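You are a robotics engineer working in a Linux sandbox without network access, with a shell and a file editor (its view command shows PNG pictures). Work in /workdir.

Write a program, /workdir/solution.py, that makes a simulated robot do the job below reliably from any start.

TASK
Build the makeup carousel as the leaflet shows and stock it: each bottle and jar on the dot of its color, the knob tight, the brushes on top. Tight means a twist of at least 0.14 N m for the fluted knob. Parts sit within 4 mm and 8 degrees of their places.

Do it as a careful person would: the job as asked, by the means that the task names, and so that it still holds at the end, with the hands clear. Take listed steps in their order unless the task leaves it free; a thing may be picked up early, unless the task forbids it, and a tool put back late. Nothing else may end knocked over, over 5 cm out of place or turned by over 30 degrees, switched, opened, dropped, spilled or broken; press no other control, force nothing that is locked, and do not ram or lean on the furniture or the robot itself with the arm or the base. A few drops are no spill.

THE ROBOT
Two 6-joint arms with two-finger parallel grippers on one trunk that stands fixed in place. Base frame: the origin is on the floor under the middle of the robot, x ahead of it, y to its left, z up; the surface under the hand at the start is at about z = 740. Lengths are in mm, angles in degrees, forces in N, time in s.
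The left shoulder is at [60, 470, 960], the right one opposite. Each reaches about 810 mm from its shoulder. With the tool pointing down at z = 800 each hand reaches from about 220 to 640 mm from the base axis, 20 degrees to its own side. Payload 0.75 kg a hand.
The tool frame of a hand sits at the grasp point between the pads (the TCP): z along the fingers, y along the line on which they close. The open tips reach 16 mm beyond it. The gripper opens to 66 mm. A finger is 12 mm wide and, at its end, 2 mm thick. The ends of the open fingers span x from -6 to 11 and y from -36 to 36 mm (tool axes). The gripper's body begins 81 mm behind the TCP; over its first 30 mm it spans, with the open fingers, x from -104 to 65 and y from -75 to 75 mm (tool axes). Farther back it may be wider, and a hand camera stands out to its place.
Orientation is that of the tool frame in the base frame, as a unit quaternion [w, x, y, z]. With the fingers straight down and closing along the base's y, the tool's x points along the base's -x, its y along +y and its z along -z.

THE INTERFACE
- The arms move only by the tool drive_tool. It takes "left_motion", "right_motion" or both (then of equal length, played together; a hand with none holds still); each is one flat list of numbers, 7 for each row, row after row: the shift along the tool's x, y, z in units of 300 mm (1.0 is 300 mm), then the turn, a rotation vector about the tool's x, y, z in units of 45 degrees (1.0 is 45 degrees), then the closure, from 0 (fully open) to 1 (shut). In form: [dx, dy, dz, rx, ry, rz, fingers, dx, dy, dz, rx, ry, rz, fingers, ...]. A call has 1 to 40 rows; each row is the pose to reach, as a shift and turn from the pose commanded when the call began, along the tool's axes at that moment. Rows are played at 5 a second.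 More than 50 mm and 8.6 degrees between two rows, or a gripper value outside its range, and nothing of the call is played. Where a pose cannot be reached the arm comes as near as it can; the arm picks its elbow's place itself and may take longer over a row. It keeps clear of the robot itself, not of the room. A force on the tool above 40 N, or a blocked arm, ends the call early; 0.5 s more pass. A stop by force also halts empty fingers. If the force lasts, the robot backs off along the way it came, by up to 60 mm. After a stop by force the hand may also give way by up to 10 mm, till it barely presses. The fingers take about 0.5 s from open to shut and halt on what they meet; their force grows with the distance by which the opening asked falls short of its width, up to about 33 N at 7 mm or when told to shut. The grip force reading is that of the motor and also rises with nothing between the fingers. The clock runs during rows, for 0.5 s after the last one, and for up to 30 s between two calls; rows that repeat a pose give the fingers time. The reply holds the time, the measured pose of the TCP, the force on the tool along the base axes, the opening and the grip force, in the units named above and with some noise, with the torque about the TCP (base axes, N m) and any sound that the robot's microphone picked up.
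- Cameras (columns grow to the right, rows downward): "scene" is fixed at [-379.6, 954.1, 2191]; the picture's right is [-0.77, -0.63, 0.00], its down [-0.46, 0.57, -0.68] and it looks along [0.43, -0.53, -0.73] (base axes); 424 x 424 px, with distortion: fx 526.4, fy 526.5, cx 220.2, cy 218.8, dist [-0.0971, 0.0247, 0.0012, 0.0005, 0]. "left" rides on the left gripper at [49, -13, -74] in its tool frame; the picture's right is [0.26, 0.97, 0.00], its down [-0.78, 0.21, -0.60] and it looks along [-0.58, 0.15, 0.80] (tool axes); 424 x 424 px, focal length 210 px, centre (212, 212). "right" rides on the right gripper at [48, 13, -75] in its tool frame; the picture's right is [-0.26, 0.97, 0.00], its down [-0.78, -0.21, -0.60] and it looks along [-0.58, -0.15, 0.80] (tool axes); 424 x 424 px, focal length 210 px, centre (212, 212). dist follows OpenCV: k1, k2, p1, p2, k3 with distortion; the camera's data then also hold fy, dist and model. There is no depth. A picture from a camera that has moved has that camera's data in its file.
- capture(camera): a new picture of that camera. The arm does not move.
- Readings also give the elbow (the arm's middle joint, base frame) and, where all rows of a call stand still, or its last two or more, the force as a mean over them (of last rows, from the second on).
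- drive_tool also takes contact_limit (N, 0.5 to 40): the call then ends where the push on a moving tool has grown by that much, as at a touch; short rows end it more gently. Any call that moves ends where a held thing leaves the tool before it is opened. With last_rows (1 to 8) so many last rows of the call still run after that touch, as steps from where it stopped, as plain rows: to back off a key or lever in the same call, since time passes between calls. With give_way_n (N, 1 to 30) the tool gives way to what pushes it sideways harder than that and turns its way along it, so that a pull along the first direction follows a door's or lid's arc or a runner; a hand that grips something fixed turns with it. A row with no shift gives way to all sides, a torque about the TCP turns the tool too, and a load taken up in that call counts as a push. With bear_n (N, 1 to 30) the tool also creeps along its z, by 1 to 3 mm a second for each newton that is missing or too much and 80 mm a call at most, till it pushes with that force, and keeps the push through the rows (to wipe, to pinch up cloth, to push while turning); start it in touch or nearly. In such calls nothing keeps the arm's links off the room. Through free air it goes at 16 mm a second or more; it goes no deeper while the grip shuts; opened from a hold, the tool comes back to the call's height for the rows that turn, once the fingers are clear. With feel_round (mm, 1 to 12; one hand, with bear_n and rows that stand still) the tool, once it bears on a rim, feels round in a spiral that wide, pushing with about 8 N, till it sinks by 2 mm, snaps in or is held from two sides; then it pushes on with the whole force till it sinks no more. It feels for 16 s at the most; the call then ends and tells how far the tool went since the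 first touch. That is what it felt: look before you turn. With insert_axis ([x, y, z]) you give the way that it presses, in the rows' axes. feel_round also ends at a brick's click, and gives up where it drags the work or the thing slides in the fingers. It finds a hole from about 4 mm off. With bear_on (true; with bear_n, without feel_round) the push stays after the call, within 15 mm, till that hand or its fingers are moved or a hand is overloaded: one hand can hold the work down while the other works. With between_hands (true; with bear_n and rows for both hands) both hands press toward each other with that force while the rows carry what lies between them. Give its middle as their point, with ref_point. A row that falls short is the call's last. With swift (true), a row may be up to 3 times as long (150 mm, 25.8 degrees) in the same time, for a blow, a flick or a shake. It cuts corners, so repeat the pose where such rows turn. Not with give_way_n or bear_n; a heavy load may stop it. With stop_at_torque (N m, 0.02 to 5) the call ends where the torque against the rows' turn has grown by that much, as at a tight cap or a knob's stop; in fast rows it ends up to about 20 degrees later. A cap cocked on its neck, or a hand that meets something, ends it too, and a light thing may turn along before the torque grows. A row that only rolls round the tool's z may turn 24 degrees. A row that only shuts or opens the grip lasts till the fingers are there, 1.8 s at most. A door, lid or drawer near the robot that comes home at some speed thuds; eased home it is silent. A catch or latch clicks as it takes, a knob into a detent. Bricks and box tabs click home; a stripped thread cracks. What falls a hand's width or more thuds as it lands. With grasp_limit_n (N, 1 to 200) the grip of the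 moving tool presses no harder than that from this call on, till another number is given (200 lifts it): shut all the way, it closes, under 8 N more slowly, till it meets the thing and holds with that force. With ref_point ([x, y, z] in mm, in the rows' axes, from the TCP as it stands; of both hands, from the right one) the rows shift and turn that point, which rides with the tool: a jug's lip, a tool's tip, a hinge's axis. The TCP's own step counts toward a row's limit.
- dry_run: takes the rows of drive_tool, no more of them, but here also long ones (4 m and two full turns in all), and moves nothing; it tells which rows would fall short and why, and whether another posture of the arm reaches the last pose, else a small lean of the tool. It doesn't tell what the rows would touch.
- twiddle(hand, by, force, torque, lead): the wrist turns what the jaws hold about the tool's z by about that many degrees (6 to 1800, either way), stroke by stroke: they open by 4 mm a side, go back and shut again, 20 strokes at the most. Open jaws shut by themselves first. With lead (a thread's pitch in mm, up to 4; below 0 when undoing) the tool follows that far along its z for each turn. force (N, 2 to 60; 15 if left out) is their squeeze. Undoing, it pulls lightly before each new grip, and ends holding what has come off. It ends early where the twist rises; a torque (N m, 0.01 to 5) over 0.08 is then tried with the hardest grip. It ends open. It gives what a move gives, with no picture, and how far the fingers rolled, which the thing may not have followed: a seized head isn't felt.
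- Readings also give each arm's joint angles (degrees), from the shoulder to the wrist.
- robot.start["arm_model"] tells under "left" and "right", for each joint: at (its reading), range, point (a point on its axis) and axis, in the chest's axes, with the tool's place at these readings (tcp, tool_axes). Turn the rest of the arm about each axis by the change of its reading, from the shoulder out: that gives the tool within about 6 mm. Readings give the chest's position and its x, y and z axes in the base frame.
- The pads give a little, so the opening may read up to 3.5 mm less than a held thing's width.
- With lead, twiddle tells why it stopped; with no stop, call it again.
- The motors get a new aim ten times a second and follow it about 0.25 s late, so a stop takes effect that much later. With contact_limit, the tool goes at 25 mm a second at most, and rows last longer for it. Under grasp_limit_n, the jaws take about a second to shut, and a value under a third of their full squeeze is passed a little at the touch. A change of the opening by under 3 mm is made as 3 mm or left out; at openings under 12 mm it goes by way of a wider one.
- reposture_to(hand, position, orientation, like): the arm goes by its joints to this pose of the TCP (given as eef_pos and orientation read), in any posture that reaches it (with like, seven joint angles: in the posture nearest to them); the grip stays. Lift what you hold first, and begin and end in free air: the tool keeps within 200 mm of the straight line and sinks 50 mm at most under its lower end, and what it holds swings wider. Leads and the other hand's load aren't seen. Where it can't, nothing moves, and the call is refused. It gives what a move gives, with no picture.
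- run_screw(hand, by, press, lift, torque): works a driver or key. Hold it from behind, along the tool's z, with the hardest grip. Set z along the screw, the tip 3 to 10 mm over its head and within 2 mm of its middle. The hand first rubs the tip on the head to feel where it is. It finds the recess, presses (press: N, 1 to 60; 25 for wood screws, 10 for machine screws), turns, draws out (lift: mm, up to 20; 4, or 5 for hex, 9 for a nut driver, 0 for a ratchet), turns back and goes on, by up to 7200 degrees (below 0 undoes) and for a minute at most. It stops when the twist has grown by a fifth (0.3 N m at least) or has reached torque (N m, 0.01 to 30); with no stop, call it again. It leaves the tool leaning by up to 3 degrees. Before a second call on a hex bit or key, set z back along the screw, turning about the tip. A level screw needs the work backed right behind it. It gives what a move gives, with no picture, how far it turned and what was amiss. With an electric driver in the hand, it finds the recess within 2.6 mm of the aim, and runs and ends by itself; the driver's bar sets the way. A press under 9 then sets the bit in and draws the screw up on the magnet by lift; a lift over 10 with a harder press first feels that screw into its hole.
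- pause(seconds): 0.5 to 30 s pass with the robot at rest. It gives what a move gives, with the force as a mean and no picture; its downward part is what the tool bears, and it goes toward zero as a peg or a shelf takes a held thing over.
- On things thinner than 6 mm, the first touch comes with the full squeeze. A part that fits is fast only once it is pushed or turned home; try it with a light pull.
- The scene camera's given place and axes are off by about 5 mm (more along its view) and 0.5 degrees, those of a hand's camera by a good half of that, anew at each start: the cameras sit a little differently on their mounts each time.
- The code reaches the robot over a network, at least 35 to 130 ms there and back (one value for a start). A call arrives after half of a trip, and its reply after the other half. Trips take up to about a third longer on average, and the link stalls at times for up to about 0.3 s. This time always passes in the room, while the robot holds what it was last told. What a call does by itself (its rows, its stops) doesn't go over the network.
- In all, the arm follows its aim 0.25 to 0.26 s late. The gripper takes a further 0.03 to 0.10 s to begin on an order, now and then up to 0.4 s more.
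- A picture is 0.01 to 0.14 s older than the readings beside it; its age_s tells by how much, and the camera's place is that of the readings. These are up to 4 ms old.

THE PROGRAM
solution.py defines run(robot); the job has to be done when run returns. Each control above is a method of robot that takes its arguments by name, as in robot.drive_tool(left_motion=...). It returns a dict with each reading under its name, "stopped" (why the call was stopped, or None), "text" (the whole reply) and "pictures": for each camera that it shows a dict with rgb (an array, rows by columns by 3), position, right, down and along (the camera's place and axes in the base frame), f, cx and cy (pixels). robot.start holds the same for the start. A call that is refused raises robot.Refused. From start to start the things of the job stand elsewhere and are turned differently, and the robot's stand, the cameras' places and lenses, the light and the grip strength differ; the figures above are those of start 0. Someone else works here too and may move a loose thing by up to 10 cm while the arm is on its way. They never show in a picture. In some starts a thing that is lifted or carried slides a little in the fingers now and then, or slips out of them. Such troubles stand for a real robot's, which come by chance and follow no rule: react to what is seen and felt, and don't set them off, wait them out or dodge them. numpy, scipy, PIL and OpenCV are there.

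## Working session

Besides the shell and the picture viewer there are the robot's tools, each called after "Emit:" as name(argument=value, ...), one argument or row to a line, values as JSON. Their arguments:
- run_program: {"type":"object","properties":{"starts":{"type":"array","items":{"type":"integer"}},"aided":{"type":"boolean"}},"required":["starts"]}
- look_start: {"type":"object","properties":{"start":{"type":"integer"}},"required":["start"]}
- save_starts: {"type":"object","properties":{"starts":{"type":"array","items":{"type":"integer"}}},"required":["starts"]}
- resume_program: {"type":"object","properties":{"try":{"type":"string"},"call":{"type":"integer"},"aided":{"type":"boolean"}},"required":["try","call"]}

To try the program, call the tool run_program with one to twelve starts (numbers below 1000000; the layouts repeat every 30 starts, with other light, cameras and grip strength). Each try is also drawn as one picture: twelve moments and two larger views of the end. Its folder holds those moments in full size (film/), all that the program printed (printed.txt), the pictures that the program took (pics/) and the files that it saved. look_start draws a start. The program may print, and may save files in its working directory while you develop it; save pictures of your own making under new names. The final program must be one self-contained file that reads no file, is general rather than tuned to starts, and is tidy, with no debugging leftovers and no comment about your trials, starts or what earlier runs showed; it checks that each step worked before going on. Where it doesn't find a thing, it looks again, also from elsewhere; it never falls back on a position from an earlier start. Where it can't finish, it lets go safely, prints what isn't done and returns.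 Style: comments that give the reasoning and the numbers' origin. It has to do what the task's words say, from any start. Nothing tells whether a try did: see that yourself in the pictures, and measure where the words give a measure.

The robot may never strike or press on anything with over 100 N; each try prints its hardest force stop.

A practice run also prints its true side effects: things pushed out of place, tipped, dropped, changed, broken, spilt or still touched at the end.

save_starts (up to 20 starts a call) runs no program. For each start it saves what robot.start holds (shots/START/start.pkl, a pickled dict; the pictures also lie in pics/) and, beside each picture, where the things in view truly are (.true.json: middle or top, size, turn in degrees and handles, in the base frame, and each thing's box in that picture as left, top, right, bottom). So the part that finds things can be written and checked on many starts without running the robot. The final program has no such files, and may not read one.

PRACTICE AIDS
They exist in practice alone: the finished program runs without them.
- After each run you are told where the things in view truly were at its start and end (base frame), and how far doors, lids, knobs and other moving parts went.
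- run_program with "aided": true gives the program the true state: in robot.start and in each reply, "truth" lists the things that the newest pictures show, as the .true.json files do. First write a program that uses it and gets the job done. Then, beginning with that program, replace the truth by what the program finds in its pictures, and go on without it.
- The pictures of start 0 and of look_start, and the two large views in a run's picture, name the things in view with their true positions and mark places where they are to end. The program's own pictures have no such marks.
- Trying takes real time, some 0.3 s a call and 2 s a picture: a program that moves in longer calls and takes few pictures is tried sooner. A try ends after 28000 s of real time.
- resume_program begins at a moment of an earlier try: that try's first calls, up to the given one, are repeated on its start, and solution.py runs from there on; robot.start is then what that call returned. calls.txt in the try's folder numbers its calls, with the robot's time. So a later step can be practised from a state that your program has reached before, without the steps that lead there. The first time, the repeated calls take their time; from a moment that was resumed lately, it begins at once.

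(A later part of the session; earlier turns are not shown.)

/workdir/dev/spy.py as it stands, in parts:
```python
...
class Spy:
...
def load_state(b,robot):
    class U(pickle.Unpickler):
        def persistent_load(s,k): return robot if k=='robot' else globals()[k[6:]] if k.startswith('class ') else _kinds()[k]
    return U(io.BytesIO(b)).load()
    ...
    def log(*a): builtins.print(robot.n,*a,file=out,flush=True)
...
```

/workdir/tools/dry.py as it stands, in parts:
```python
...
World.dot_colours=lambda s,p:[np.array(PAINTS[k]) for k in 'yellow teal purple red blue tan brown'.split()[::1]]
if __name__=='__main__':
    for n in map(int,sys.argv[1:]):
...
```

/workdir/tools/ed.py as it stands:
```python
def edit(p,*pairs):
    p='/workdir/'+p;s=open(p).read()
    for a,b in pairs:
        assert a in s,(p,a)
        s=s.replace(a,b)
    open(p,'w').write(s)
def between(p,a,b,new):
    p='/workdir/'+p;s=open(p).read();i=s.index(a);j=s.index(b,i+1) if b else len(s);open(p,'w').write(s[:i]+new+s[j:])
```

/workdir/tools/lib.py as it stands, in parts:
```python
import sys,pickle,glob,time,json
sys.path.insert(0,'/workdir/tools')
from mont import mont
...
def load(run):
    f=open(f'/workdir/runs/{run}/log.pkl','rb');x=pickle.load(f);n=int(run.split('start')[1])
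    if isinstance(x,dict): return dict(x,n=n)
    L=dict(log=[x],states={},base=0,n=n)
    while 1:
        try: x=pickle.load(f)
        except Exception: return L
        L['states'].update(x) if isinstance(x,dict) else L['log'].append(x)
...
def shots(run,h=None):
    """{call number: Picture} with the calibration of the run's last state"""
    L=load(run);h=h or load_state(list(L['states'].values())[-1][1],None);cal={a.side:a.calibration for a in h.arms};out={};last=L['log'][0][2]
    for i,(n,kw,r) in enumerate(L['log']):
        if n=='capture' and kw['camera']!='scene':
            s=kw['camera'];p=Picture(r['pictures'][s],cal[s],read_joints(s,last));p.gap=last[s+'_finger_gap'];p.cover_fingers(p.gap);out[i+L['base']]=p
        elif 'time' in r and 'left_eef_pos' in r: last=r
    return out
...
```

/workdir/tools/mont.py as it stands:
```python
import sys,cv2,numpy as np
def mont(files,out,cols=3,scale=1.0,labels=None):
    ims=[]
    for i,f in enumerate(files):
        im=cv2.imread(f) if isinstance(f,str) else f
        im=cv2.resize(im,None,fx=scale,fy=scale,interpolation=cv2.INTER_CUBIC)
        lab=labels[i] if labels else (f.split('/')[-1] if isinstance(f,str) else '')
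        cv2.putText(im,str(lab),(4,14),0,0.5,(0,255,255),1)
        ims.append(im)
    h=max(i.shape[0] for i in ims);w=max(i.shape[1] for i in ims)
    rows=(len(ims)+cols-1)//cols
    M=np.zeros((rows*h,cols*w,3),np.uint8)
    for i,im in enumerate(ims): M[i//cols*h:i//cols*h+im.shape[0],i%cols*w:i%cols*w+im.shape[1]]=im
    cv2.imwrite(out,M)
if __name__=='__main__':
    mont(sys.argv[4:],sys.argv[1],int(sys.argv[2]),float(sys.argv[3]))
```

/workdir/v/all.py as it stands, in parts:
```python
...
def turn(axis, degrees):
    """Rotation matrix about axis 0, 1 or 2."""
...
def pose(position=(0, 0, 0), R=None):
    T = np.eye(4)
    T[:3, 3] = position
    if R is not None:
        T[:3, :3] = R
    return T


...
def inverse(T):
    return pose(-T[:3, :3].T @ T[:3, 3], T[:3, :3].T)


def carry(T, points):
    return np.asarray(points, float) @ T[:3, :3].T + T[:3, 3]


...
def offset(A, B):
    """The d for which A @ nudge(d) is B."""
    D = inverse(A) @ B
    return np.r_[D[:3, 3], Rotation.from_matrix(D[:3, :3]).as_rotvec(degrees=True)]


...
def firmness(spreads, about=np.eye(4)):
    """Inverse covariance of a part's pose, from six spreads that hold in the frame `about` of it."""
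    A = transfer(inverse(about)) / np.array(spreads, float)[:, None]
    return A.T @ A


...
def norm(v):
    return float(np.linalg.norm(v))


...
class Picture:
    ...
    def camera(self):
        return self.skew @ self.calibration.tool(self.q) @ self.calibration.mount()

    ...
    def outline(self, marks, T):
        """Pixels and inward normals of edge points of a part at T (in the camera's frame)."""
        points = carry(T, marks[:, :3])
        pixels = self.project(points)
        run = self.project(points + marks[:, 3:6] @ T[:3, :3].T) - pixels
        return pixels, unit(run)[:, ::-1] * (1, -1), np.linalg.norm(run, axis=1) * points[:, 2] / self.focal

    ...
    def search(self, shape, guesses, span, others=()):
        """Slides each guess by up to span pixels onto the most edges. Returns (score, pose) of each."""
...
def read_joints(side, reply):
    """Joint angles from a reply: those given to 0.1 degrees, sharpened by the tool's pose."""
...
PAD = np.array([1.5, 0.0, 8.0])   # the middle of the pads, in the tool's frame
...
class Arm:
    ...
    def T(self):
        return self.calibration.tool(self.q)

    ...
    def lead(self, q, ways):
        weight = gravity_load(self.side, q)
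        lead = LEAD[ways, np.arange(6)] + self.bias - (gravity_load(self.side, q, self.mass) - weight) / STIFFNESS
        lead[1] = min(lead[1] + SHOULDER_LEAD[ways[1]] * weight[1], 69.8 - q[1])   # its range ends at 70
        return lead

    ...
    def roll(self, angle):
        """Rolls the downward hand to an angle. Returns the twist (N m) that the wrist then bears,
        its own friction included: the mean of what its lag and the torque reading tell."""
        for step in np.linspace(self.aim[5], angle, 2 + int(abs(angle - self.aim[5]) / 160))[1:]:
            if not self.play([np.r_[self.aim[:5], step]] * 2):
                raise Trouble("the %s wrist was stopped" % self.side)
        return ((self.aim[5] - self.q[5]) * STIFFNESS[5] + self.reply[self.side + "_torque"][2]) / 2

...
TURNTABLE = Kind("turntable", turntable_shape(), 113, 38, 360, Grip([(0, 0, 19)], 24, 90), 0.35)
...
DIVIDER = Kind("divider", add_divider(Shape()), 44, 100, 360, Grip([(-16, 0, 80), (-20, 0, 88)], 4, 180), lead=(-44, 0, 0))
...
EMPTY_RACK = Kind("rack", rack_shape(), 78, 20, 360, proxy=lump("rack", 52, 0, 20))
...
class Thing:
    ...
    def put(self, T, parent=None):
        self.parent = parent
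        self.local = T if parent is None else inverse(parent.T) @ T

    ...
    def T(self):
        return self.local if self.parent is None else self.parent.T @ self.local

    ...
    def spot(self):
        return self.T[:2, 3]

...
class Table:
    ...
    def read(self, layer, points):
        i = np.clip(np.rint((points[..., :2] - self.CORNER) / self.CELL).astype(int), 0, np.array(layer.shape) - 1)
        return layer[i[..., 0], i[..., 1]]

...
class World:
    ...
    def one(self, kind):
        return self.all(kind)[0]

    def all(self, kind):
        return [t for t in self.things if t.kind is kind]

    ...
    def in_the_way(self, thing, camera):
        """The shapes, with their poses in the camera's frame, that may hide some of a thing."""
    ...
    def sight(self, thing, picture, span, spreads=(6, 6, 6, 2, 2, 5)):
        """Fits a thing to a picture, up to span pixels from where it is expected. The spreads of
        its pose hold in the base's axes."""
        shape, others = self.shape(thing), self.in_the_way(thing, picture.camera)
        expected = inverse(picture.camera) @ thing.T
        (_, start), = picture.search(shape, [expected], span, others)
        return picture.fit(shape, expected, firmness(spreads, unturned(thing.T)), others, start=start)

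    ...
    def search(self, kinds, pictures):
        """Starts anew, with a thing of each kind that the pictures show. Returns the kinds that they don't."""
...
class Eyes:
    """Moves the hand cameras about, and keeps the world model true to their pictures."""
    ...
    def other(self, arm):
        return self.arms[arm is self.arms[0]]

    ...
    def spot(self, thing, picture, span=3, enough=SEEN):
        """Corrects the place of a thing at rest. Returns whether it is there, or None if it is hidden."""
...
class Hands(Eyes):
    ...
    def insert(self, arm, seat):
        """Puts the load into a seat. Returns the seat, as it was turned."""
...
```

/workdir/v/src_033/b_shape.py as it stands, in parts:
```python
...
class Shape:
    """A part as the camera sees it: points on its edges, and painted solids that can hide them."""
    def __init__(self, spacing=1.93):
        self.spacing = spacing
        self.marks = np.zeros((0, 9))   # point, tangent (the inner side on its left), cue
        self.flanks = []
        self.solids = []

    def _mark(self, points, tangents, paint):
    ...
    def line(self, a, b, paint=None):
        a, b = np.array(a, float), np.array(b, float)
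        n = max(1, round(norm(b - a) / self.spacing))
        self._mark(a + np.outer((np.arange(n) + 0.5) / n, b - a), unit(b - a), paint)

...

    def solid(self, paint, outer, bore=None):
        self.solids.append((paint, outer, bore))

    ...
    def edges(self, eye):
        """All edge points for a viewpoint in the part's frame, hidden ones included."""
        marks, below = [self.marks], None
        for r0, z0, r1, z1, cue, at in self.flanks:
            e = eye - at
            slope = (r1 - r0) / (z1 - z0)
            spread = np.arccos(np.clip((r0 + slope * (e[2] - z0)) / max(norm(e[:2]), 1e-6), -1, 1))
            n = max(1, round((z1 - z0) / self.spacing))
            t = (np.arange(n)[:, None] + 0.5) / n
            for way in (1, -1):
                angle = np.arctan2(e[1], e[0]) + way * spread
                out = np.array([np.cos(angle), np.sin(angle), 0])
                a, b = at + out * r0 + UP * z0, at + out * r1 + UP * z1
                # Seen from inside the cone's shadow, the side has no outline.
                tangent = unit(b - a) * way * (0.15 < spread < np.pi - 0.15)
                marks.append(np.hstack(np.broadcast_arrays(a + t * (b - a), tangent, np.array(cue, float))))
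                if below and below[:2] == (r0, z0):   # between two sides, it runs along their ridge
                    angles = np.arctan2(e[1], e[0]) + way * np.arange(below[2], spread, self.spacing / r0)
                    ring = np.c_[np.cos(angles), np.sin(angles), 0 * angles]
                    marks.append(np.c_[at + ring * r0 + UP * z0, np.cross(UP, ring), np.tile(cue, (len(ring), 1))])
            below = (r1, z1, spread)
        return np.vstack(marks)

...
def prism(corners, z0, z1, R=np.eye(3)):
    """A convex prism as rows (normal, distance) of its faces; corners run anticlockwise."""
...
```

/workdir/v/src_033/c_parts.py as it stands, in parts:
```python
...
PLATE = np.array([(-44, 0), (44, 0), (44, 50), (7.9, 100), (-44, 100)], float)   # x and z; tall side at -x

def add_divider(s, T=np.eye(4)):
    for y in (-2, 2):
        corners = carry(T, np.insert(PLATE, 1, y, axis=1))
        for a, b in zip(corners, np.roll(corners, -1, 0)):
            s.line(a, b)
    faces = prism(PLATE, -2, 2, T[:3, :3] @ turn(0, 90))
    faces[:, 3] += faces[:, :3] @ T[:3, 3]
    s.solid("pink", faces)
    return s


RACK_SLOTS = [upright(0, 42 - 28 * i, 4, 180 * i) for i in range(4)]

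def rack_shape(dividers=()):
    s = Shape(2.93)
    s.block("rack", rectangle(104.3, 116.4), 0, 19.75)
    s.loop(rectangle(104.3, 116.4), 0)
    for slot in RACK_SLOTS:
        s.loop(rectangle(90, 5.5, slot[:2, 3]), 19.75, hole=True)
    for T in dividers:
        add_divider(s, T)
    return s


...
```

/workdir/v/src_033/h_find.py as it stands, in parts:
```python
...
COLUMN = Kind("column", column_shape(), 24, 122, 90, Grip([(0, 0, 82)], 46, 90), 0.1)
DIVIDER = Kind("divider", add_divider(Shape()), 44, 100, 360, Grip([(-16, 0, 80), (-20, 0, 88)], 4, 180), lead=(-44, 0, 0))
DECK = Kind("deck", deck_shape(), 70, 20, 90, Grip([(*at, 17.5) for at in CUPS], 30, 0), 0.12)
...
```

```bash
cd /workdir; python3 - <<'E'
import sys;sys.path.insert(0,'tools')
from ed import *
edit('src/b_shape.py',
("""        self.flanks = []
""","""        self.flanks = []
        self.ridges = np.zeros((0, 15))   # marks, and the normals of the two faces that meet there
"""),
("""    def solid(self, paint, outer, bore=None):""","""    def plate(self, paint, corners, half, T):
        \"\"\"A thin plate in the x-z plane of T. Its edges lie too close together to be told apart, so
        only those count that make its outline.\"\"\"
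        for a, b in zip(corners, np.roll(corners, -1, 0)):
            for y in (-half, half):
                edge = Shape(self.spacing)
                edge.line(*carry(T, np.insert([a, b] if y < 0 else [b, a], 1, y, axis=1)), paint)
                normals = np.array([(0, y, 0), (b[1] - a[1], 0, a[0] - b[0])]) @ T[:3, :3].T
                self.ridges = np.vstack([self.ridges, np.c_[edge.marks, np.tile(normals.ravel(), (len(edge.marks), 1))]])
        faces = prism(corners, -half, half, T[:3, :3] @ turn(0, 90))
        faces[:, 3] += faces[:, :3] @ T[:3, 3]
        self.solid(paint, faces)

    def solid(self, paint, outer, bore=None):"""),
("""        marks, below = [self.marks], None
""","""        facing = np.einsum("nfk,nk->fn", self.ridges[:, 9:].reshape(-1, 2, 3), eye - self.ridges[:, :3]) > 0
        ridges = self.ridges[:, :9].copy()
        ridges[:, 3:6] *= np.subtract(*facing, dtype=int)[:, None]
        marks, below = [self.marks, ridges], None
"""))
between('src/c_parts.py',"def add_divider(","RACK_SLOTS =",'''def divider_shape():
    s = Shape()
    s.plate("pink", PLATE, 2, np.eye(4))
    return s


''')
edit('src/c_parts.py',("        add_divider(s, T)\n",'        s.plate("pink", PLATE, 2, T)\n'))
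edit('src/h_find.py',("add_divider(Shape())","divider_shape()"))
E
cat tools/ed.py; grep -n "add_divider\|def facing" src/*.py; sed -n '/def divider_shape/,/def rack_shape/p' src/c_parts.py
```

```text
def edit(p,*pairs):
    p='/workdir/'+p;s=open(p).read()
    for a,b in pairs:
        assert a in s,(p,a)
        s=s.replace(a,b)
    open(p,'w').write(s)
def between(p,a,b,new):
    p='/workdir/'+p;s=open(p).read();i=s.index(a);j=s.index(b,i+1) if b else len(s);open(p,'w').write(s[:i]+new+s[j:])
src/j_plan.py:20:def facing(point, yaw, tilt, distance):
def divider_shape():
    s = Shape()
    s.plate("pink", PLATE, 2, np.eye(4))
    return s


RACK_SLOTS = [upright(0, 42 - 28 * i, 4, 180 * i) for i in range(4)]


def rack_shape(dividers=()):
```

```bash
cd /workdir; cat > v/d2.py <<'E'
import sys,re;sys.path.insert(0,'/workdir/tools')
from lib import *
def episodes(run):
    L=load(run);lines=open(f'/workdir/runs/{run}/log.txt').read().splitlines()
    P=shots(run);out=[];cur=None;mark=None
    for l in lines:
        w=l.split()
        if not w or not w[0].isdigit(): continue
        n=int(w[0])
        if w[1]=='MARK':
            mark=w[2]
        if w[1]=='plan': cur=dict(side=w[3],mark=mark,ev=[]) if w[2]=='divider' else None; out+=[cur] if cur else []
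        if cur is not None:
            if w[1]=='grip': cur['grip']=n
            if w[1]=='post': cur['ev'].append(('post',n))
            if w[1]=='held' and w[2]!=cur['side']: cur['ev'].append(('watch',n))
    return L,P,[e for e in out if 'grip' in e]
def reading(L,n,side):
    while 'left_eef_pos' not in L['log'][n][2]: n-=1
    return read_joints(side,L['log'][n][2])
def collect(run):
    L,P,E=episodes(run);out=[]
    for e in E:
        h=load_state(L['states'][e['mark']][1],None);arm=[a for a in h.arms if a.side==e['side']][0];helper=h.other(arm)
        arm.q=reading(L,e['grip'],arm.side);w=h.world;tt=w.one(TURNTABLE)
        div=min(w.all(DIVIDER),key=lambda d:norm(carry(d.T,(-16,0,80))-carry(arm.T,PAD)))
        if div.parent is None or div.parent.kind is not EMPTY_RACK: continue
        div.put(div.T,arm);local=div.local;skew=np.eye(4);seq=[]
        for what,n in e['ev']:
            k=max(i for i in P if i<=n and P[i].calibration.side==helper.side);p=P[k]
            arm.q=reading(L,n,arm.side)
            if what=='post':
                own=P[max(i for i in P if i<=n and P[i].calibration.side==arm.side)];h.spot(tt,own,4)
                fit=w.sight(tt,p,4,(3,3,1.5,.2,.2,.5));skew=tt.T@inverse(p.camera@fit.T)
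            else:
                p.skew=skew;seq.append((n,p,div.T.copy(),w.in_the_way(div,p.camera),tt.T.copy()))
        out.append(seq)
    return out
Eyes.log=lambda *a:0
if __name__=='__main__':
  for run in sys.argv[1:]:
    for seq in collect(run):
        print(run,'episode')
        for n,p,T,others,tt in seq:
            about=pose((-16,0,80));ex=inverse(p.camera)@T
            (_,st),=p.search(DIVIDER.shape,[ex],5,others)
            f=p.fit(DIVIDER.shape,ex,firmness((4,.3,4,.3,4,.3),about),others,start=st)
            d=offset(ex@about,f.T@about);lead=carry(inverse(tt)@p.camera@f.T,(-44,0,0))
            print(' ',n,'h %5.1f'%(T[2,3]-tt[2,3]-5),d[[0,2,4]],'m %.2f v %.2f'%(f.match,f.visible),'r %.1f z %.1f'%(np.hypot(*lead[:2]),lead[2]-5))
E
python3 v/d2.py 033_start9 033_start34 2>&1 | head -120
```

```text
Traceback (most recent call last):
  File "/workdir/v/d2.py", line 42, in <module>
    for seq in collect(run):
               ~~~~~~~^^^^^
  File "/workdir/v/d2.py", line 27, in collect
    if div.parent is None or div.parent.kind is not EMPTY_RACK: continue
                             ^^^^^^^^^^^^^^^
AttributeError: 'Arm' object has no attribute 'kind'
```

```bash
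cd /workdir; sed -i 's/if div.parent is None or div.parent.kind is not EMPTY_RACK: continue/if getattr(div.parent,"kind",0) is not EMPTY_RACK: continue/' v/d2.py; python3 v/d2.py 033_start9 033_start34 033_start1 2>&1 | head -120
```

```text
033_start9 episode
  427 h 127.2 [ 0.01  0.55 -0.14] m 0.93 v 0.50 r 14.0 z 128.2
  434 h  86.1 [ 0.65 -0.15 -0.06] m 0.88 v 0.48 r 20.1 z 85.9
  445 h  -0.1 [ 0.98 -0.54 -0.31] m 0.66 v 0.26 r 16.7 z -0.4
  455 h 126.5 [ 0.73  0.47 -0.46] m 0.91 v 0.50 r 13.0 z 128.1
  460 h  89.4 [ 0.38  0.66 -0.13] m 0.89 v 0.48 r 16.5 z 90.3
  473 h  -0.2 [ 0.91 -0.13 -1.12] m 0.70 v 0.25 r 17.2 z -0.7
  545 h 132.8 [ 0.62  0.87 12.71] m 0.92 v 0.50 r 13.7 z 144.0
  554 h 128.9 [ 0.78  0.81 12.61] m 0.90 v 0.50 r 14.7 z 123.7
  559 h  93.9 [ 1.14  0.26 12.68] m 0.90 v 0.48 r 20.8 z 88.6
  562 h 109.8 [ 0.84  0.34 12.61] m 0.90 v 0.50 r 16.9 z 104.7
  567 h  95.6 [ 0.95  0.65 12.66] m 0.91 v 0.49 r 18.4 z 90.5
  578 h   5.2 [-5.8  -1.16  0.  ] m 0.58 v 0.22 r 28.4 z -7.2
  648 h 131.6 [-4.72 -2.    1.78] m 0.15 v 0.50 r 25.5 z 121.3
033_start34 episode
  422 h 122.0 [1.77 4.08 0.29] m 0.87 v 0.46 r 24.8 z 126.4
  429 h  98.3 [1.93 4.06 0.21] m 0.89 v 0.50 r 12.3 z 103.4
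  432 h  99.5 [2.1  3.93 0.02] m 0.89 v 0.50 r 18.9 z 103.2
  438 h  85.4 [1.87 4.28 0.18] m 0.82 v 0.48 r 20.7 z 89.4
  450 h  -3.0 [1.75 5.15 0.79] m 0.83 v 0.25 r 17.7 z 2.3
033_start34 episode
  474 h 126.7 [ 1.32  3.98 -0.16] m 0.91 v 0.50 r 13.6 z 131.3
  481 h  83.8 [1.63 3.58 0.07] m 0.88 v 0.48 r 16.9 z 87.6
  492 h  -3.5 [ 3.56 -3.76 -0.94] m 0.72 v 0.20 r 17.9 z -7.4
033_start34 episode
  516 h 127.8 [-1.74  3.49 -0.08] m 0.86 v 0.50 r 18.6 z 131.4
  523 h  98.2 [-0.45  3.14  5.2 ] m 0.86 v 0.50 r 18.7 z 102.6
  526 h  99.1 [-0.85  3.6   5.31] m 0.89 v 0.49 r 14.3 z 101.0
  530 h  86.4 [-0.68  3.38  5.43] m 0.90 v 0.47 r 14.6 z 88.5
  542 h  -0.2 [-0.38  3.06  5.1 ] m 0.83 v 0.28 r 16.5 z 0.5
  552 h 124.2 [-0.98  4.2   4.95] m 0.91 v 0.50 r 11.9 z 127.0
  557 h  99.4 [-0.16  3.92 10.87] m 0.90 v 0.50 r 17.9 z 103.3
  560 h 102.9 [-0.06  4.53 11.15] m 0.91 v 0.50 r 15.6 z 103.4
  565 h  88.4 [ 0.07  4.16 11.26] m 0.93 v 0.48 r 16.2 z 88.4
  577 h  12.3 [-1.38  5.09  9.75] m 0.82 v 0.33 r 16.5 z 11.7
  581 h  11.7 [-1.93  4.98  8.62] m 0.82 v 0.34 r 17.2 z 10.0
  585 h  14.2 [-0.64  5.   10.  ] m 0.80 v 0.33 r 16.0 z 13.6
  589 h  14.5 [-0.39  5.16 10.1 ] m 0.85 v 0.33 r 16.2 z 13.2
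  593 h  16.0 [-0.03  4.35 10.  ] m 0.84 v 0.34 r 15.8 z 14.8
  597 h  18.8 [-0.56  4.91  9.25] m 0.89 v 0.34 r 15.6 z 18.6
  600 h  19.1 [-0.79  4.87  8.89] m 0.87 v 0.34 r 15.8 z 18.6
033_start1 episode
  445 h 129.0 [0.43 1.38 0.57] m 0.91 v 0.50 r 19.1 z 130.5
  452 h  89.6 [0.25 0.78 0.47] m 0.87 v 0.48 r 15.8 z 90.5
  465 h  -0.8 [0.4  0.78 0.47] m 0.85 v 0.26 r 15.7 z 0.1
033_start1 episode
  489 h 129.6 [ 2.13 -0.15  0.57] m 0.93 v 0.50 r 21.4 z 129.1
  494 h 102.2 [ 2.16 -0.16  0.66] m 0.88 v 0.50 r 20.4 z 101.7
  497 h 103.4 [ 1.9  -0.49  0.58] m 0.92 v 0.50 r 18.5 z 102.7
  503 h  91.2 [ 1.99 -0.49  0.6 ] m 0.93 v 0.48 r 17.0 z 90.5
  515 h   1.8 [ 1.8  -1.92  1.2 ] m 0.74 v 0.25 r 17.9 z -0.4
033_start1 episode
  537 h 126.9 [1.41 1.1  0.02] m 0.89 v 0.50 r 16.3 z 128.2
  544 h  88.7 [ 0.97  0.27 -0.01] m 0.95 v 0.48 r 16.1 z 89.4
  547 h 101.9 [ 1.24  0.74 -0.1 ] m 0.92 v 0.50 r 14.4 z 102.9
  553 h  88.5 [ 0.98  0.51 -0.07] m 0.88 v 0.49 r 15.9 z 89.3
  564 h  28.0 [ 1.18  1.3  -0.09] m 0.81 v 0.36 r 15.3 z 29.3
  571 h   1.1 [ 1.12  0.52 -0.22] m 0.71 v 0.30 r 15.8 z 1.4
  581 h 126.3 [ 0.8   0.69 -0.69] m 0.88 v 0.50 r 12.3 z 127.3
  588 h  88.2 [ 1.04  0.47 -0.46] m 0.89 v 0.48 r 18.1 z 89.1
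  591 h 103.2 [ 0.63  0.83 -0.46] m 0.92 v 0.50 r 15.5 z 104.3
  597 h  90.9 [ 0.71  0.65 -0.47] m 0.90 v 0.49 r 16.0 z 91.7
  605 h  53.2 [ 0.42  0.22 -0.87] m 0.85 v 0.42 r 14.6 z 53.3
  611 h  35.2 [ 0.59  0.47 -1.1 ] m 0.82 v 0.37 r 15.0 z 35.7
  615 h  35.3 [ 0.55  0.52 -2.49] m 0.81 v 0.37 r 15.1 z 35.7
  619 h  35.5 [ 0.76  0.52 -2.64] m 0.77 v 0.37 r 15.3 z 36.5
  624 h  27.3 [ 0.99  0.84 -3.25] m 0.76 v 0.36 r 15.2 z 28.7
  628 h  26.0 [ 0.48  0.71 -4.98] m 0.82 v 0.36 r 15.4 z 26.8
  631 h  26.0 [ 0.54  0.4  -5.1 ] m 0.79 v 0.36 r 15.8 z 26.4
033_start1 episode
  719 h 127.4 [-2.44  1.36 -0.69] m 0.91 v 0.50 r 14.4 z 128.9
  726 h  87.5 [-2.39  1.2  -0.75] m 0.86 v 0.48 r 18.8 z 88.9
  738 h  -1.5 [ 1.09 -1.4   0.65] m 0.68 v 0.21 r 16.3 z -1.8
  748 h 136.9 [-2.62  0.99 -1.29] m 0.92 v 0.50 r 8.5 z 138.1
  757 h 123.6 [-2.85  0.86 -1.38] m 0.91 v 0.50 r 15.0 z 125.3
  762 h  90.1 [-2.64  0.86 -1.29] m 0.90 v 0.48 r 16.7 z 91.3
  775 h  -0.7 [ 0.35 -0.57 -0.17] m 0.73 v 0.25 r 16.1 z -0.1
```

```bash
cd /workdir; awk '$1>=518 && $1<=632' runs/033_start1/log.txt | grep -v "slid?\|spot" | cut -c1-130
```

```text
518 after [ 0.37  0.37  2.9   0.64 -0.32  1.32] 0.84 0.41
518 MARK divider2 1168 62 249
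518 plan divider right 1.6 20
529 grip 3.1 [-0.22  0.53  0.14  0.07 -0.07 -0.24]
535 post [-0.24  0.62  0.62  0.15  0.08 -0.18] 0.73 0.27
537 held left [-0.57 -0.   -2.29  0.   -0.25 -0.  ] 0.89 0.72
537 held right [ 0.    0.38  0.    0.    0.   -0.34] 0.97 0.41
544 held left [-0.97 -0.    2.19  0.    0.19  0.  ] 0.92 0.78
544 held right [-0.   -0.41  0.   -0.16  0.   -0.35] 0.96 0.4
544 rocked [ 0.92 -0.5   0.2  -0.17  1.48 -0.3 ] 0.71 0.18
544 lie [ 1.7  -3.75 89.33  1.51  0.55  0.75] 1.5 [3.0, 4.2, 2.5]
547 held left [-0.39 -0.   -0.07  0.   -0.15  0.  ] 0.92 0.8
547 held right [ 0.   -0.13  0.   -0.13  0.    0.02] 0.97 0.41
553 held left [-0.03 -0.    0.32  0.    0.02  0.  ] 0.89 0.78
553 held right [ 0.   -0.04 -0.    0.23  0.   -0.13] 0.96 0.38
553 rocked [-0.11 -2.01  0.62  2.    0.28  1.59] 0.73 0.18
553 lie [-3.54  0.32 89.05  0.2  -1.88 -1.36] 2.0 [-2.3, -3.7, 1.4]
554 lowered 79 [ 0.85  1.22 81.69  0.16 -0.1   0.19] [8.4, 12.5, 0.4]
555 lowered 72 [ 0.27  0.31 70.67 -0.3  -0.02  0.2 ] [-2.8, -3.4, 1.9]
556 lowered 61 [ 0.39  1.43 61.91  0.04 -0.18  0.37] [-0.9, -2.2, 1.9]
557 lowered 52 [ 0.69 -0.69 54.2  -0.21 -0.23 -0.1 ] [2.3, 1.9, 3.1]
558 lowered 44 [ 0.96  0.35 46.11 -0.06 -0.25 -0.09] [1.7, 2.5, 5.1]
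559 lowered 36 [ 0.81  0.36 37.65  0.02 -0.3  -0.04] [-0.1, 0.8, 2.8]
560 lowered 28 [ 0.72  0.04 30.   -0.11 -0.54 -0.17] [2.6, 2.5, 3.1]
561 lowered 20 [ 2.35 -0.06 23.86 -0.03 -0.61 -0.13] [0.4, 0.1, 3.0]
564 held left [-1.08  0.   -0.2  -0.   -0.45  0.  ] 0.85 0.58
564 held right [ 0.   -0.27  0.   -0.3   0.   -0.14] 0.96 0.14
565 lowered 19 [ 2.79 -0.35 22.21 -0.34 -0.64  0.18] [2.4, 4.6, 3.5]
566 lowered 12 [ 2.86 -0.08 15.25 -0.2  -0.73 -0.03] [3.8, 3.8, 3.5]
567 lowered 5 [ 3.07  0.2   7.87 -0.05 -0.86  0.08] [-2.5, -2.4, 2.9]
568 lowered -2 [ 3.28 -0.37  2.62 -0.35 -0.84  0.12] [-2.4, -2.4, 5.0]
571 held left [-0.5   0.    0.77 -0.   -0.48  0.  ] 0.72 0.46
571 held right [0. 0. 0. 0. 0. 0.] 0.0 0.0
571 rocked [-0.22  0.05 -0.04 -0.11 -0.01 -0.1 ] 0.75 0.08
571 lie [ 4.85 -0.7   1.03 -0.58 -1.31  0.27] 0.0 [1.5, 1.4, 1.0]
571 SAY Try 1 with the divider: the divider sticks.
572 MARK trouble1 1375 68 249
579 post [-1.04  0.35  0.56  0.21  0.08 -0.02] 0.77 0.27
581 held left [ 3.57 -0.   -3.09  0.    0.43  0.  ] 0.87 0.66
581 held right [-0.01  0.95  0.01  0.46  0.    0.71] 0.98 0.41
588 held left [-1.03  0.    3.17 -0.    0.27  0.  ] 0.91 0.78
588 held right [-0.   -0.53  0.   -0.19  0.   -0.36] 0.95 0.41
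588 rocked [ 0.32 -0.42  0.14 -0.35  1.61 -0.35] 0.65 0.19
588 lie [ 3.51 -3.51 87.89  1.69  0.69  0.76] 1.6 [-2.6, -3.9, 1.2]
591 held left [-0.18  0.   -0.1  -0.   -0.19  0.  ] 0.91 0.8
591 held right [ 0.   -0.05  0.   -0.05  0.    0.01] 0.98 0.41
597 held left [-0.44  0.    0.61 -0.    0.04  0.  ] 0.92 0.78
597 held right [ 0.   -0.17 -0.    0.03  0.   -0.23] 0.94 0.38
597 rocked [ 0.1  -1.71  0.73  2.55  0.03  1.37] 0.69 0.18
597 lie [-3.94  0.32 90.17  0.13 -2.73 -1.11] 2.6 [1.9, 3.2, 3.7]
598 lowered 80 [ 0.41 -0.04 79.11 -0.12 -0.15  0.22] [3.7, 6.0, 3.0]
599 lowered 69 [ 0.3   0.79 70.28  0.12 -0.19  0.14] [0.1, 0.3, 2.1]
600 lowered 60 [ 1.04 -0.6  62.67 -0.54 -0.28  0.2 ] [1.4, 1.8, 3.8]
601 lowered 53 [ 0.99  0.79 55.25 -0.05 -0.61  0.27] [1.6, 1.9, 4.4]
602 lowered 45 [ 0.81 -0.26 49.03 -0.42 -0.55  0.38] [1.0, 2.7, 4.6]
605 held left [-0.48  0.    1.05 -0.   -0.49  0.  ] 0.85 0.59
605 held right [ 0.   -0.34  0.   -0.13  0.    0.04] 0.97 0.25
606 lowered 42 [ 1.85 -0.53 43.97 -0.32 -0.58  0.44] [1.4, 1.5, 3.3]
607 lowered 34 [ 1.86  0.08 36.75 -0.13 -0.61  0.17] [1.6, 1.8, 3.9]
608 lowered 27 [ 2.13 -0.42 30.91 -0.33 -0.74  0.14] [2.6, 3.8, 4.1]
611 held left [-0.11  0.    0.14 -0.   -0.66  0.  ] 0.8 0.54
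611 held right [ 0.   -0.2   0.   -0.2   0.    0.29] 0.97 0.18
612 lowered 24 [ 2.83  1.49 29.12 -0.   -0.74  1.29] [-2.6, -4.8, 0.6]
615 held left [-0.03  0.    0.03 -0.   -1.35  0.  ] 0.74 0.54
615 held right [ 0.   -0.02 -0.   -0.05  0.   -0.04] 0.98 0.17
616 lowered 25 [ 3.49 -0.81 29.13 -0.33 -0.75 -0.79] [-6.2, -8.7, -0.3]
619 held left [-0.05  0.   -0.49 -0.   -0.25  0.  ] 0.79 0.54
619 held right [ 0.    0.06 -0.    0.08  0.   -0.07] 0.97 0.19
620 lowered 25 [ 2.54  2.   27.85  0.   -0.53  2.47] [-0.1, 1.1, 3.2]
621 lowered 18 [ 2.9   1.56 21.96 -0.18 -0.67  2.48] [1.5, 3.4, 4.0]
624 held left [-0.48  0.    0.04 -0.   -0.49  0.  ] 0.81 0.53
624 held right [ 0.   -0.29  0.   -0.3   0.    0.06] 0.9 0.16
625 lowered 17 [ 3.13 -1.97 21.03 -0.42 -0.71 -1.85] [1.0, 2.6, 3.6]
628 held left [ 0.29  0.    0.26 -0.   -1.54  0.  ] 0.78 0.53
628 held right [ 0.    0.02 -0.    0.27  0.    0.25] 0.87 0.15
631 held left [-0.02  0.    0.72 -0.   -0.16  0.  ] 0.78 0.53
631 held right [ 0.   -0.07  0.   -0.08  0.   -0.03] 0.94 0.14
631 rocked [-0.07  0.11  0.14 -0.25  0.19 -0.04] 0.76 0.16
631 lie [ 4.55  0.29 23.59 -0.09 -1.86  0.11] 0.3 [4.3, 6.6, 2.0]
631 SAY Try 2 with the divider: the divider sticks.
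632 MARK trouble2 1614 70 249
```

```bash
cd /workdir; awk '$1>=590 && $1<=775' runs/033_start15/log.txt | grep -v "rocked\|held right" | cut -c1-120 | head -150
```

```text
590 spot turntable [-1.39 -1.96  0.06 -0.11] 0.76 0.16
590 after [ 0.86  0.53  1.06 -0.16 -0.06  0.51] 0.78 0.42
590 MARK divider3 1403 66 249
590 plan divider right 1.6 20
595 spot rack [-0.5   0.06  0.2  -0.  ] 0.81 0.68
597 spot rack [ 0.02 -0.06  0.4   0.03] 0.76 0.67
603 grip 2.8 [-0.1   0.22 -0.13  0.29 -0.47 -0.36]
606 spot turntable [ 1.99  1.   -0.   -0.06] 0.65 0.18
609 post [ 1.15  0.64  0.61 -0.02  0.09  0.06] 0.73 0.24
611 held left [-0.1   0.   -3.93 -0.   -0.21 -0.  ] 0.93 0.72
611 spot turntable [ 1.7  -0.04 -0.1   0.32] 0.59 0.17
618 held left [-0.85  0.    3.61 -0.    0.15  0.  ] 0.89 0.77
618 lie [-1.04  2.94 86.26 -1.84 -0.77 -0.44] 2.1 [0.6, 0.4, 3.0]
619 lowered 76 [ 0.61 -0.84 75.81 -0.19 -0.04  0.12] [8.7, 16.0, 0.0]
620 lowered 66 [ 0.84 -0.32 65.48 -0.1  -0.13  0.13] [1.7, 2.7, 2.5]
621 lowered 55 [ 1.19 -1.02 54.22 -0.14 -0.31 -0.15] [-4.5, -7.7, -0.1]
622 lowered 44 [ 1.44 -0.28 44.32 -0.09 -0.36 -0.09] [0.9, 3.0, 3.1]
623 lowered 34 [ 1.55 -0.23 35.74 -0.09 -0.52 -0.03] [0.6, 3.8, 2.8]
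624 lowered 26 [ 1.39 -0.37 27.04 -0.17 -0.53  0.1 ] [-1.4, -2.6, 2.6]
625 lowered 17 [ 1.26 -0.29 18.85 -0.16 -0.48 -0.01] [-1.1, 0.5, 2.7]
626 lowered 9 [ 1.28 -0.36  8.51 -0.19 -0.36  0.04] [0.5, 2.7, 3.5]
627 lowered -1 [ 2.72 -0.65  2.81 -0.25 -0.66  0.06] [-2.5, -4.6, 5.3]
630 held left [-2.71  0.    1.99 -0.   -0.53 -0.  ] 0.71 0.49
630 slid? [-2.87  0.    2.23 -0.   -0.36 -0.  ] 0.73 0.5
630 lie [ 7.02 -1.26  0.77 -0.61 -1.17  0.24] 0.0 [-4.2, -6.8, -0.2]
630 SAY Try 1 with the divider: the divider sticks.
631 MARK trouble3 1545 71 249
635 spot turntable [-0.73  0.08 -0.   -0.12] 0.64 0.2
638 post [ 1.43  0.65  0.61 -0.01  0.04 -0.03] 0.76 0.23
640 held left [ 4.24  0.   -5.92  0.    0.31  0.  ] 0.93 0.72
640 spot turntable [ 0.94 -0.36 -0.1  -0.13] 0.66 0.19
644 spot turntable [-1.33  0.31 -0.01  0.02] 0.63 0.18
647 post [ 2.03  0.57  0.57 -0.05  0.1   0.16] 0.78 0.22
649 held left [-0.45 -0.    1.19  0.    0.11 -0.  ] 0.82 0.73
649 spot turntable [ 0.19 -0.12 -0.04  0.05] 0.64 0.19
656 held left [-0.82 -0.   -1.9   0.    0.27 -0.  ] 0.76 0.7
656 lie [-2.9   3.06 90.35 -0.78  0.23  0.65] 1.1 [-1.0, -2.4, 2.8]
659 held left [-0.38 -0.   -0.73  0.    0.27 -0.  ] 0.81 0.73
659 spot turntable [-0.34 -0.21 -0.02 -0.16] 0.66 0.18
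664 held left [-0.2  -0.   -0.78  0.    0.02 -0.  ] 0.7 0.71
664 slid? [-0.21 -0.   -0.78  0.    0.03 -0.  ] 0.7 0.71
664 lie [-2.9   2.99 91.74 -0.68 -0.5   0.44] 1.2 [8.1, 15.5, 0.4]
667 held left [-0.34 -0.   -0.73  0.    0.03 -0.  ] 0.74 0.73
667 spot turntable [ 0.35  0.22 -0.05  0.11] 0.63 0.17
671 held left [-0.14 -0.   -0.04  0.    0.05 -0.  ] 0.71 0.7
671 slid? [-0.13 -0.   -0.04  0.    0.05 -0.  ] 0.72 0.7
671 lie [-3.62  3.44 87.01 -0.3  -0.08  0.43] 1.1 [-6.3, -12.1, -2.5]
674 held left [ 0.23 -0.   -0.36  0.   -0.08 -0.  ] 0.74 0.73
674 spot turntable [-0.26  0.09 -0.05 -0.72] 0.69 0.17
679 held left [-0.17 -0.   -0.17  0.    0.16 -0.  ] 0.79 0.71
679 lie [-4.17  3.54 89.71 -1.58 -1.64 -1.69] 2.6 [1.1, 2.2, 4.2]
682 held left [ 0.08 -0.   -0.2   0.   -0.19 -0.  ] 0.72 0.73
682 spot turntable [-0.03  0.04 -0.03  0.43] 0.63 0.17
685 held left [-0.28 -0.   -0.32  0.    0.12 -0.  ] 0.74 0.71
685 lie [-2.99  5.09 90.71 -1.69 -1.34 -1.4 ] 2.3 [-0.1, 0.4, 3.4]
688 held left [ 0.1  -0.   -0.05  0.    0.02 -0.  ] 0.75 0.73
688 spot turntable [ 0.23 -0.4  -0.05 -0.66] 0.62 0.17
693 held left [ 0.06 -0.    0.1   0.    0.14 -0.  ] 0.77 0.71
693 lie [-2.33  1.48 89.83 -0.78 -0.5  -0.61] 1.2 [-0.7, 0.6, 3.4]
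694 lowered 80 [-0.55  0.06 79.76  0.06  0.08 -0.02] [7.4, 14.9, -0.4]
695 lowered 70 [-1.52 -0.49 66.83 -0.01  0.35 -0.14] [1.0, 2.1, 3.3]
696 lowered 57 [-1.48 -0.1  54.13 -0.02  0.09 -0.07] [1.6, 3.1, 3.5]
697 lowered 44 [-0.86 -0.62 42.72 -0.1   0.21 -0.23] [0.6, 1.9, 3.1]
698 lowered 33 [-1.73 -0.64 29.94 -0.12  0.25 -0.32] [-2.2, -4.3, 2.5]
699 lowered 20 [-1.62 -0.46 20.92  0.09  0.17 -0.37] [-4.5, -7.1, 4.9]
700 lowered 11 [ 2.6  -0.12 17.28  0.17 -0.7  -0.06] [-0.8, -0.5, 7.9]
703 held left [-1.23  0.   -0.19 -0.    0.9   0.  ] 0.72 0.62
703 slid? [-2.44  0.   -0.15 -0.    2.35 -0.  ] 0.69 0.62
703 spot turntable [0.68 0.43 0.01 0.89] 0.79 0.08
704 lowered 11 [ 4.74 -2.59 17.41 -0.42 -1.13  0.04] [3.2, 5.8, 8.8]
707 held left [ 0.3  -0.   -2.14  0.   -1.72  0.  ] 0.66 0.63
707 slid? [ 0.4   0.   -2.24 -0.   -1.86  0.  ] 0.65 0.63
707 spot turntable [ 0.59  0.33 -0.05 -0.24] 0.72 0.07
708 lowered 15 [ 3.22 -3.25 22.09 -0.19 -0.94  1.08] [-4.4, -9.7, 3.0]
711 held left [-0.47  0.   -0.68 -0.    0.42  0.  ] 0.75 0.63
711 spot turntable [ 0.44  0.21 -0.05 -0.36] 0.75 0.1
712 lowered 17 [ 2.13 -4.16 22.68 -0.35 -0.67 -0.52] [-0.5, -1.4, 7.7]
715 held left [-0.05 -0.   -1.35  0.   -0.34  0.  ] 0.72 0.63
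715 spot turntable [ 0.31 -1.21  0.05  0.19] 0.81 0.09
716 lowered 16 [ 2.55 -3.03 23.48 -0.41 -0.9   2.2 ] [-2.8, -5.8, 8.4]
719 held left [-0.4   0.   -1.19 -0.   -0.02  0.  ] 0.69 0.63
719 slid? [-0.61 -0.    0.87 -0.   -1.69 -0.  ] 0.68 0.63
719 spot turntable [-0.09  0.06  0.03  0.23] 0.68 0.11
720 lowered 18 [ 0.41 -6.86 20.22 -0.62 -0.27 -1.72] [1.3, 1.5, 4.8]
721 lowered 10 [ 0.75 -6.5  13.36 -0.4  -0.4  -2.13] [-3.0, -6.2, 5.0]
722 lowered 3 [ 2.91 -6.38 12.86 -0.75 -0.88 -2.  ] [0.3, -0.2, 11.0]
725 held left [ 0.35  0.   -1.16 -0.    0.01  0.  ] 0.65 0.61
725 slid? [-0.69 -0.    2.96 -0.   -1.08 -0.  ] 0.72 0.59
725 spot turntable [-0.54 -0.88  0.05 -0.5 ] 0.74 0.06
728 held left [-0.19 -0.   -0.01  0.   -0.02  0.  ] 0.71 0.61
728 slid? [-1.17  0.    3.83 -0.   -0.72  0.  ] 0.66 0.59
728 lie [-0.   -4.84 16.42 -0.77 -0.05  0.37] 0.0 [2.6, 6.5, 2.9]
728 SAY Try 2 with the divider: the divider sticks.
729 MARK trouble4 2057 103 249
734 spot rack [0.46 0.   0.38 0.  ] 0.86 0.71
740 lie [11.12  8.82 29.27  0.42 -2.59  1.64] 0.0 [-0.8, 2.6, 36.3]
742 spot rack [-0.9   0.24  0.43 -0.29] 0.85 0.65
747 SAY Try 3 with the divider: the right arm was stopped.
748 MARK trouble5 2118 103 249
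748 SAY Try 4 with the divider: the divider cannot be set down the way it lies in the fingers.
749 MARK trouble6 2119 103 249
751 spot rack [-0.21 -0.27  0.35 -0.07] 0.79 0.62
753 SAY Try 5 with the divider: the right arm was stopped.
754 MARK trouble7 2128 103 249
754 SAY Try 6 with the divider: the divider cannot be set down the way it lies in the fingers.
755 MARK trouble8 2129 103 249
757 spot rack [-0.14 -0.19  0.37 -0.05] 0.83 0.63
760 SAY Try 7 with the divider: the right arm was stopped.
761 MARK trouble9 2139 103 249
761 SAY Giving up: the divider would not go into its place.
763 spot rack [ 0.21  0.85  0.39 -0.49] 0.82 0.65
767 lowered 21 [ 3.49  4.91 31.23  0.79 -1.02  0.31] [-9.1, -1.4, 38.2]
770 lowered 21 [ 4.11  5.34 31.02  0.96 -0.78 -0.1 ] [-19.0, -7.4, 31.8]
775 SAY Not done: the deck is not in its place; the brush is not in its place; the brush is not in its place; the brush 
```

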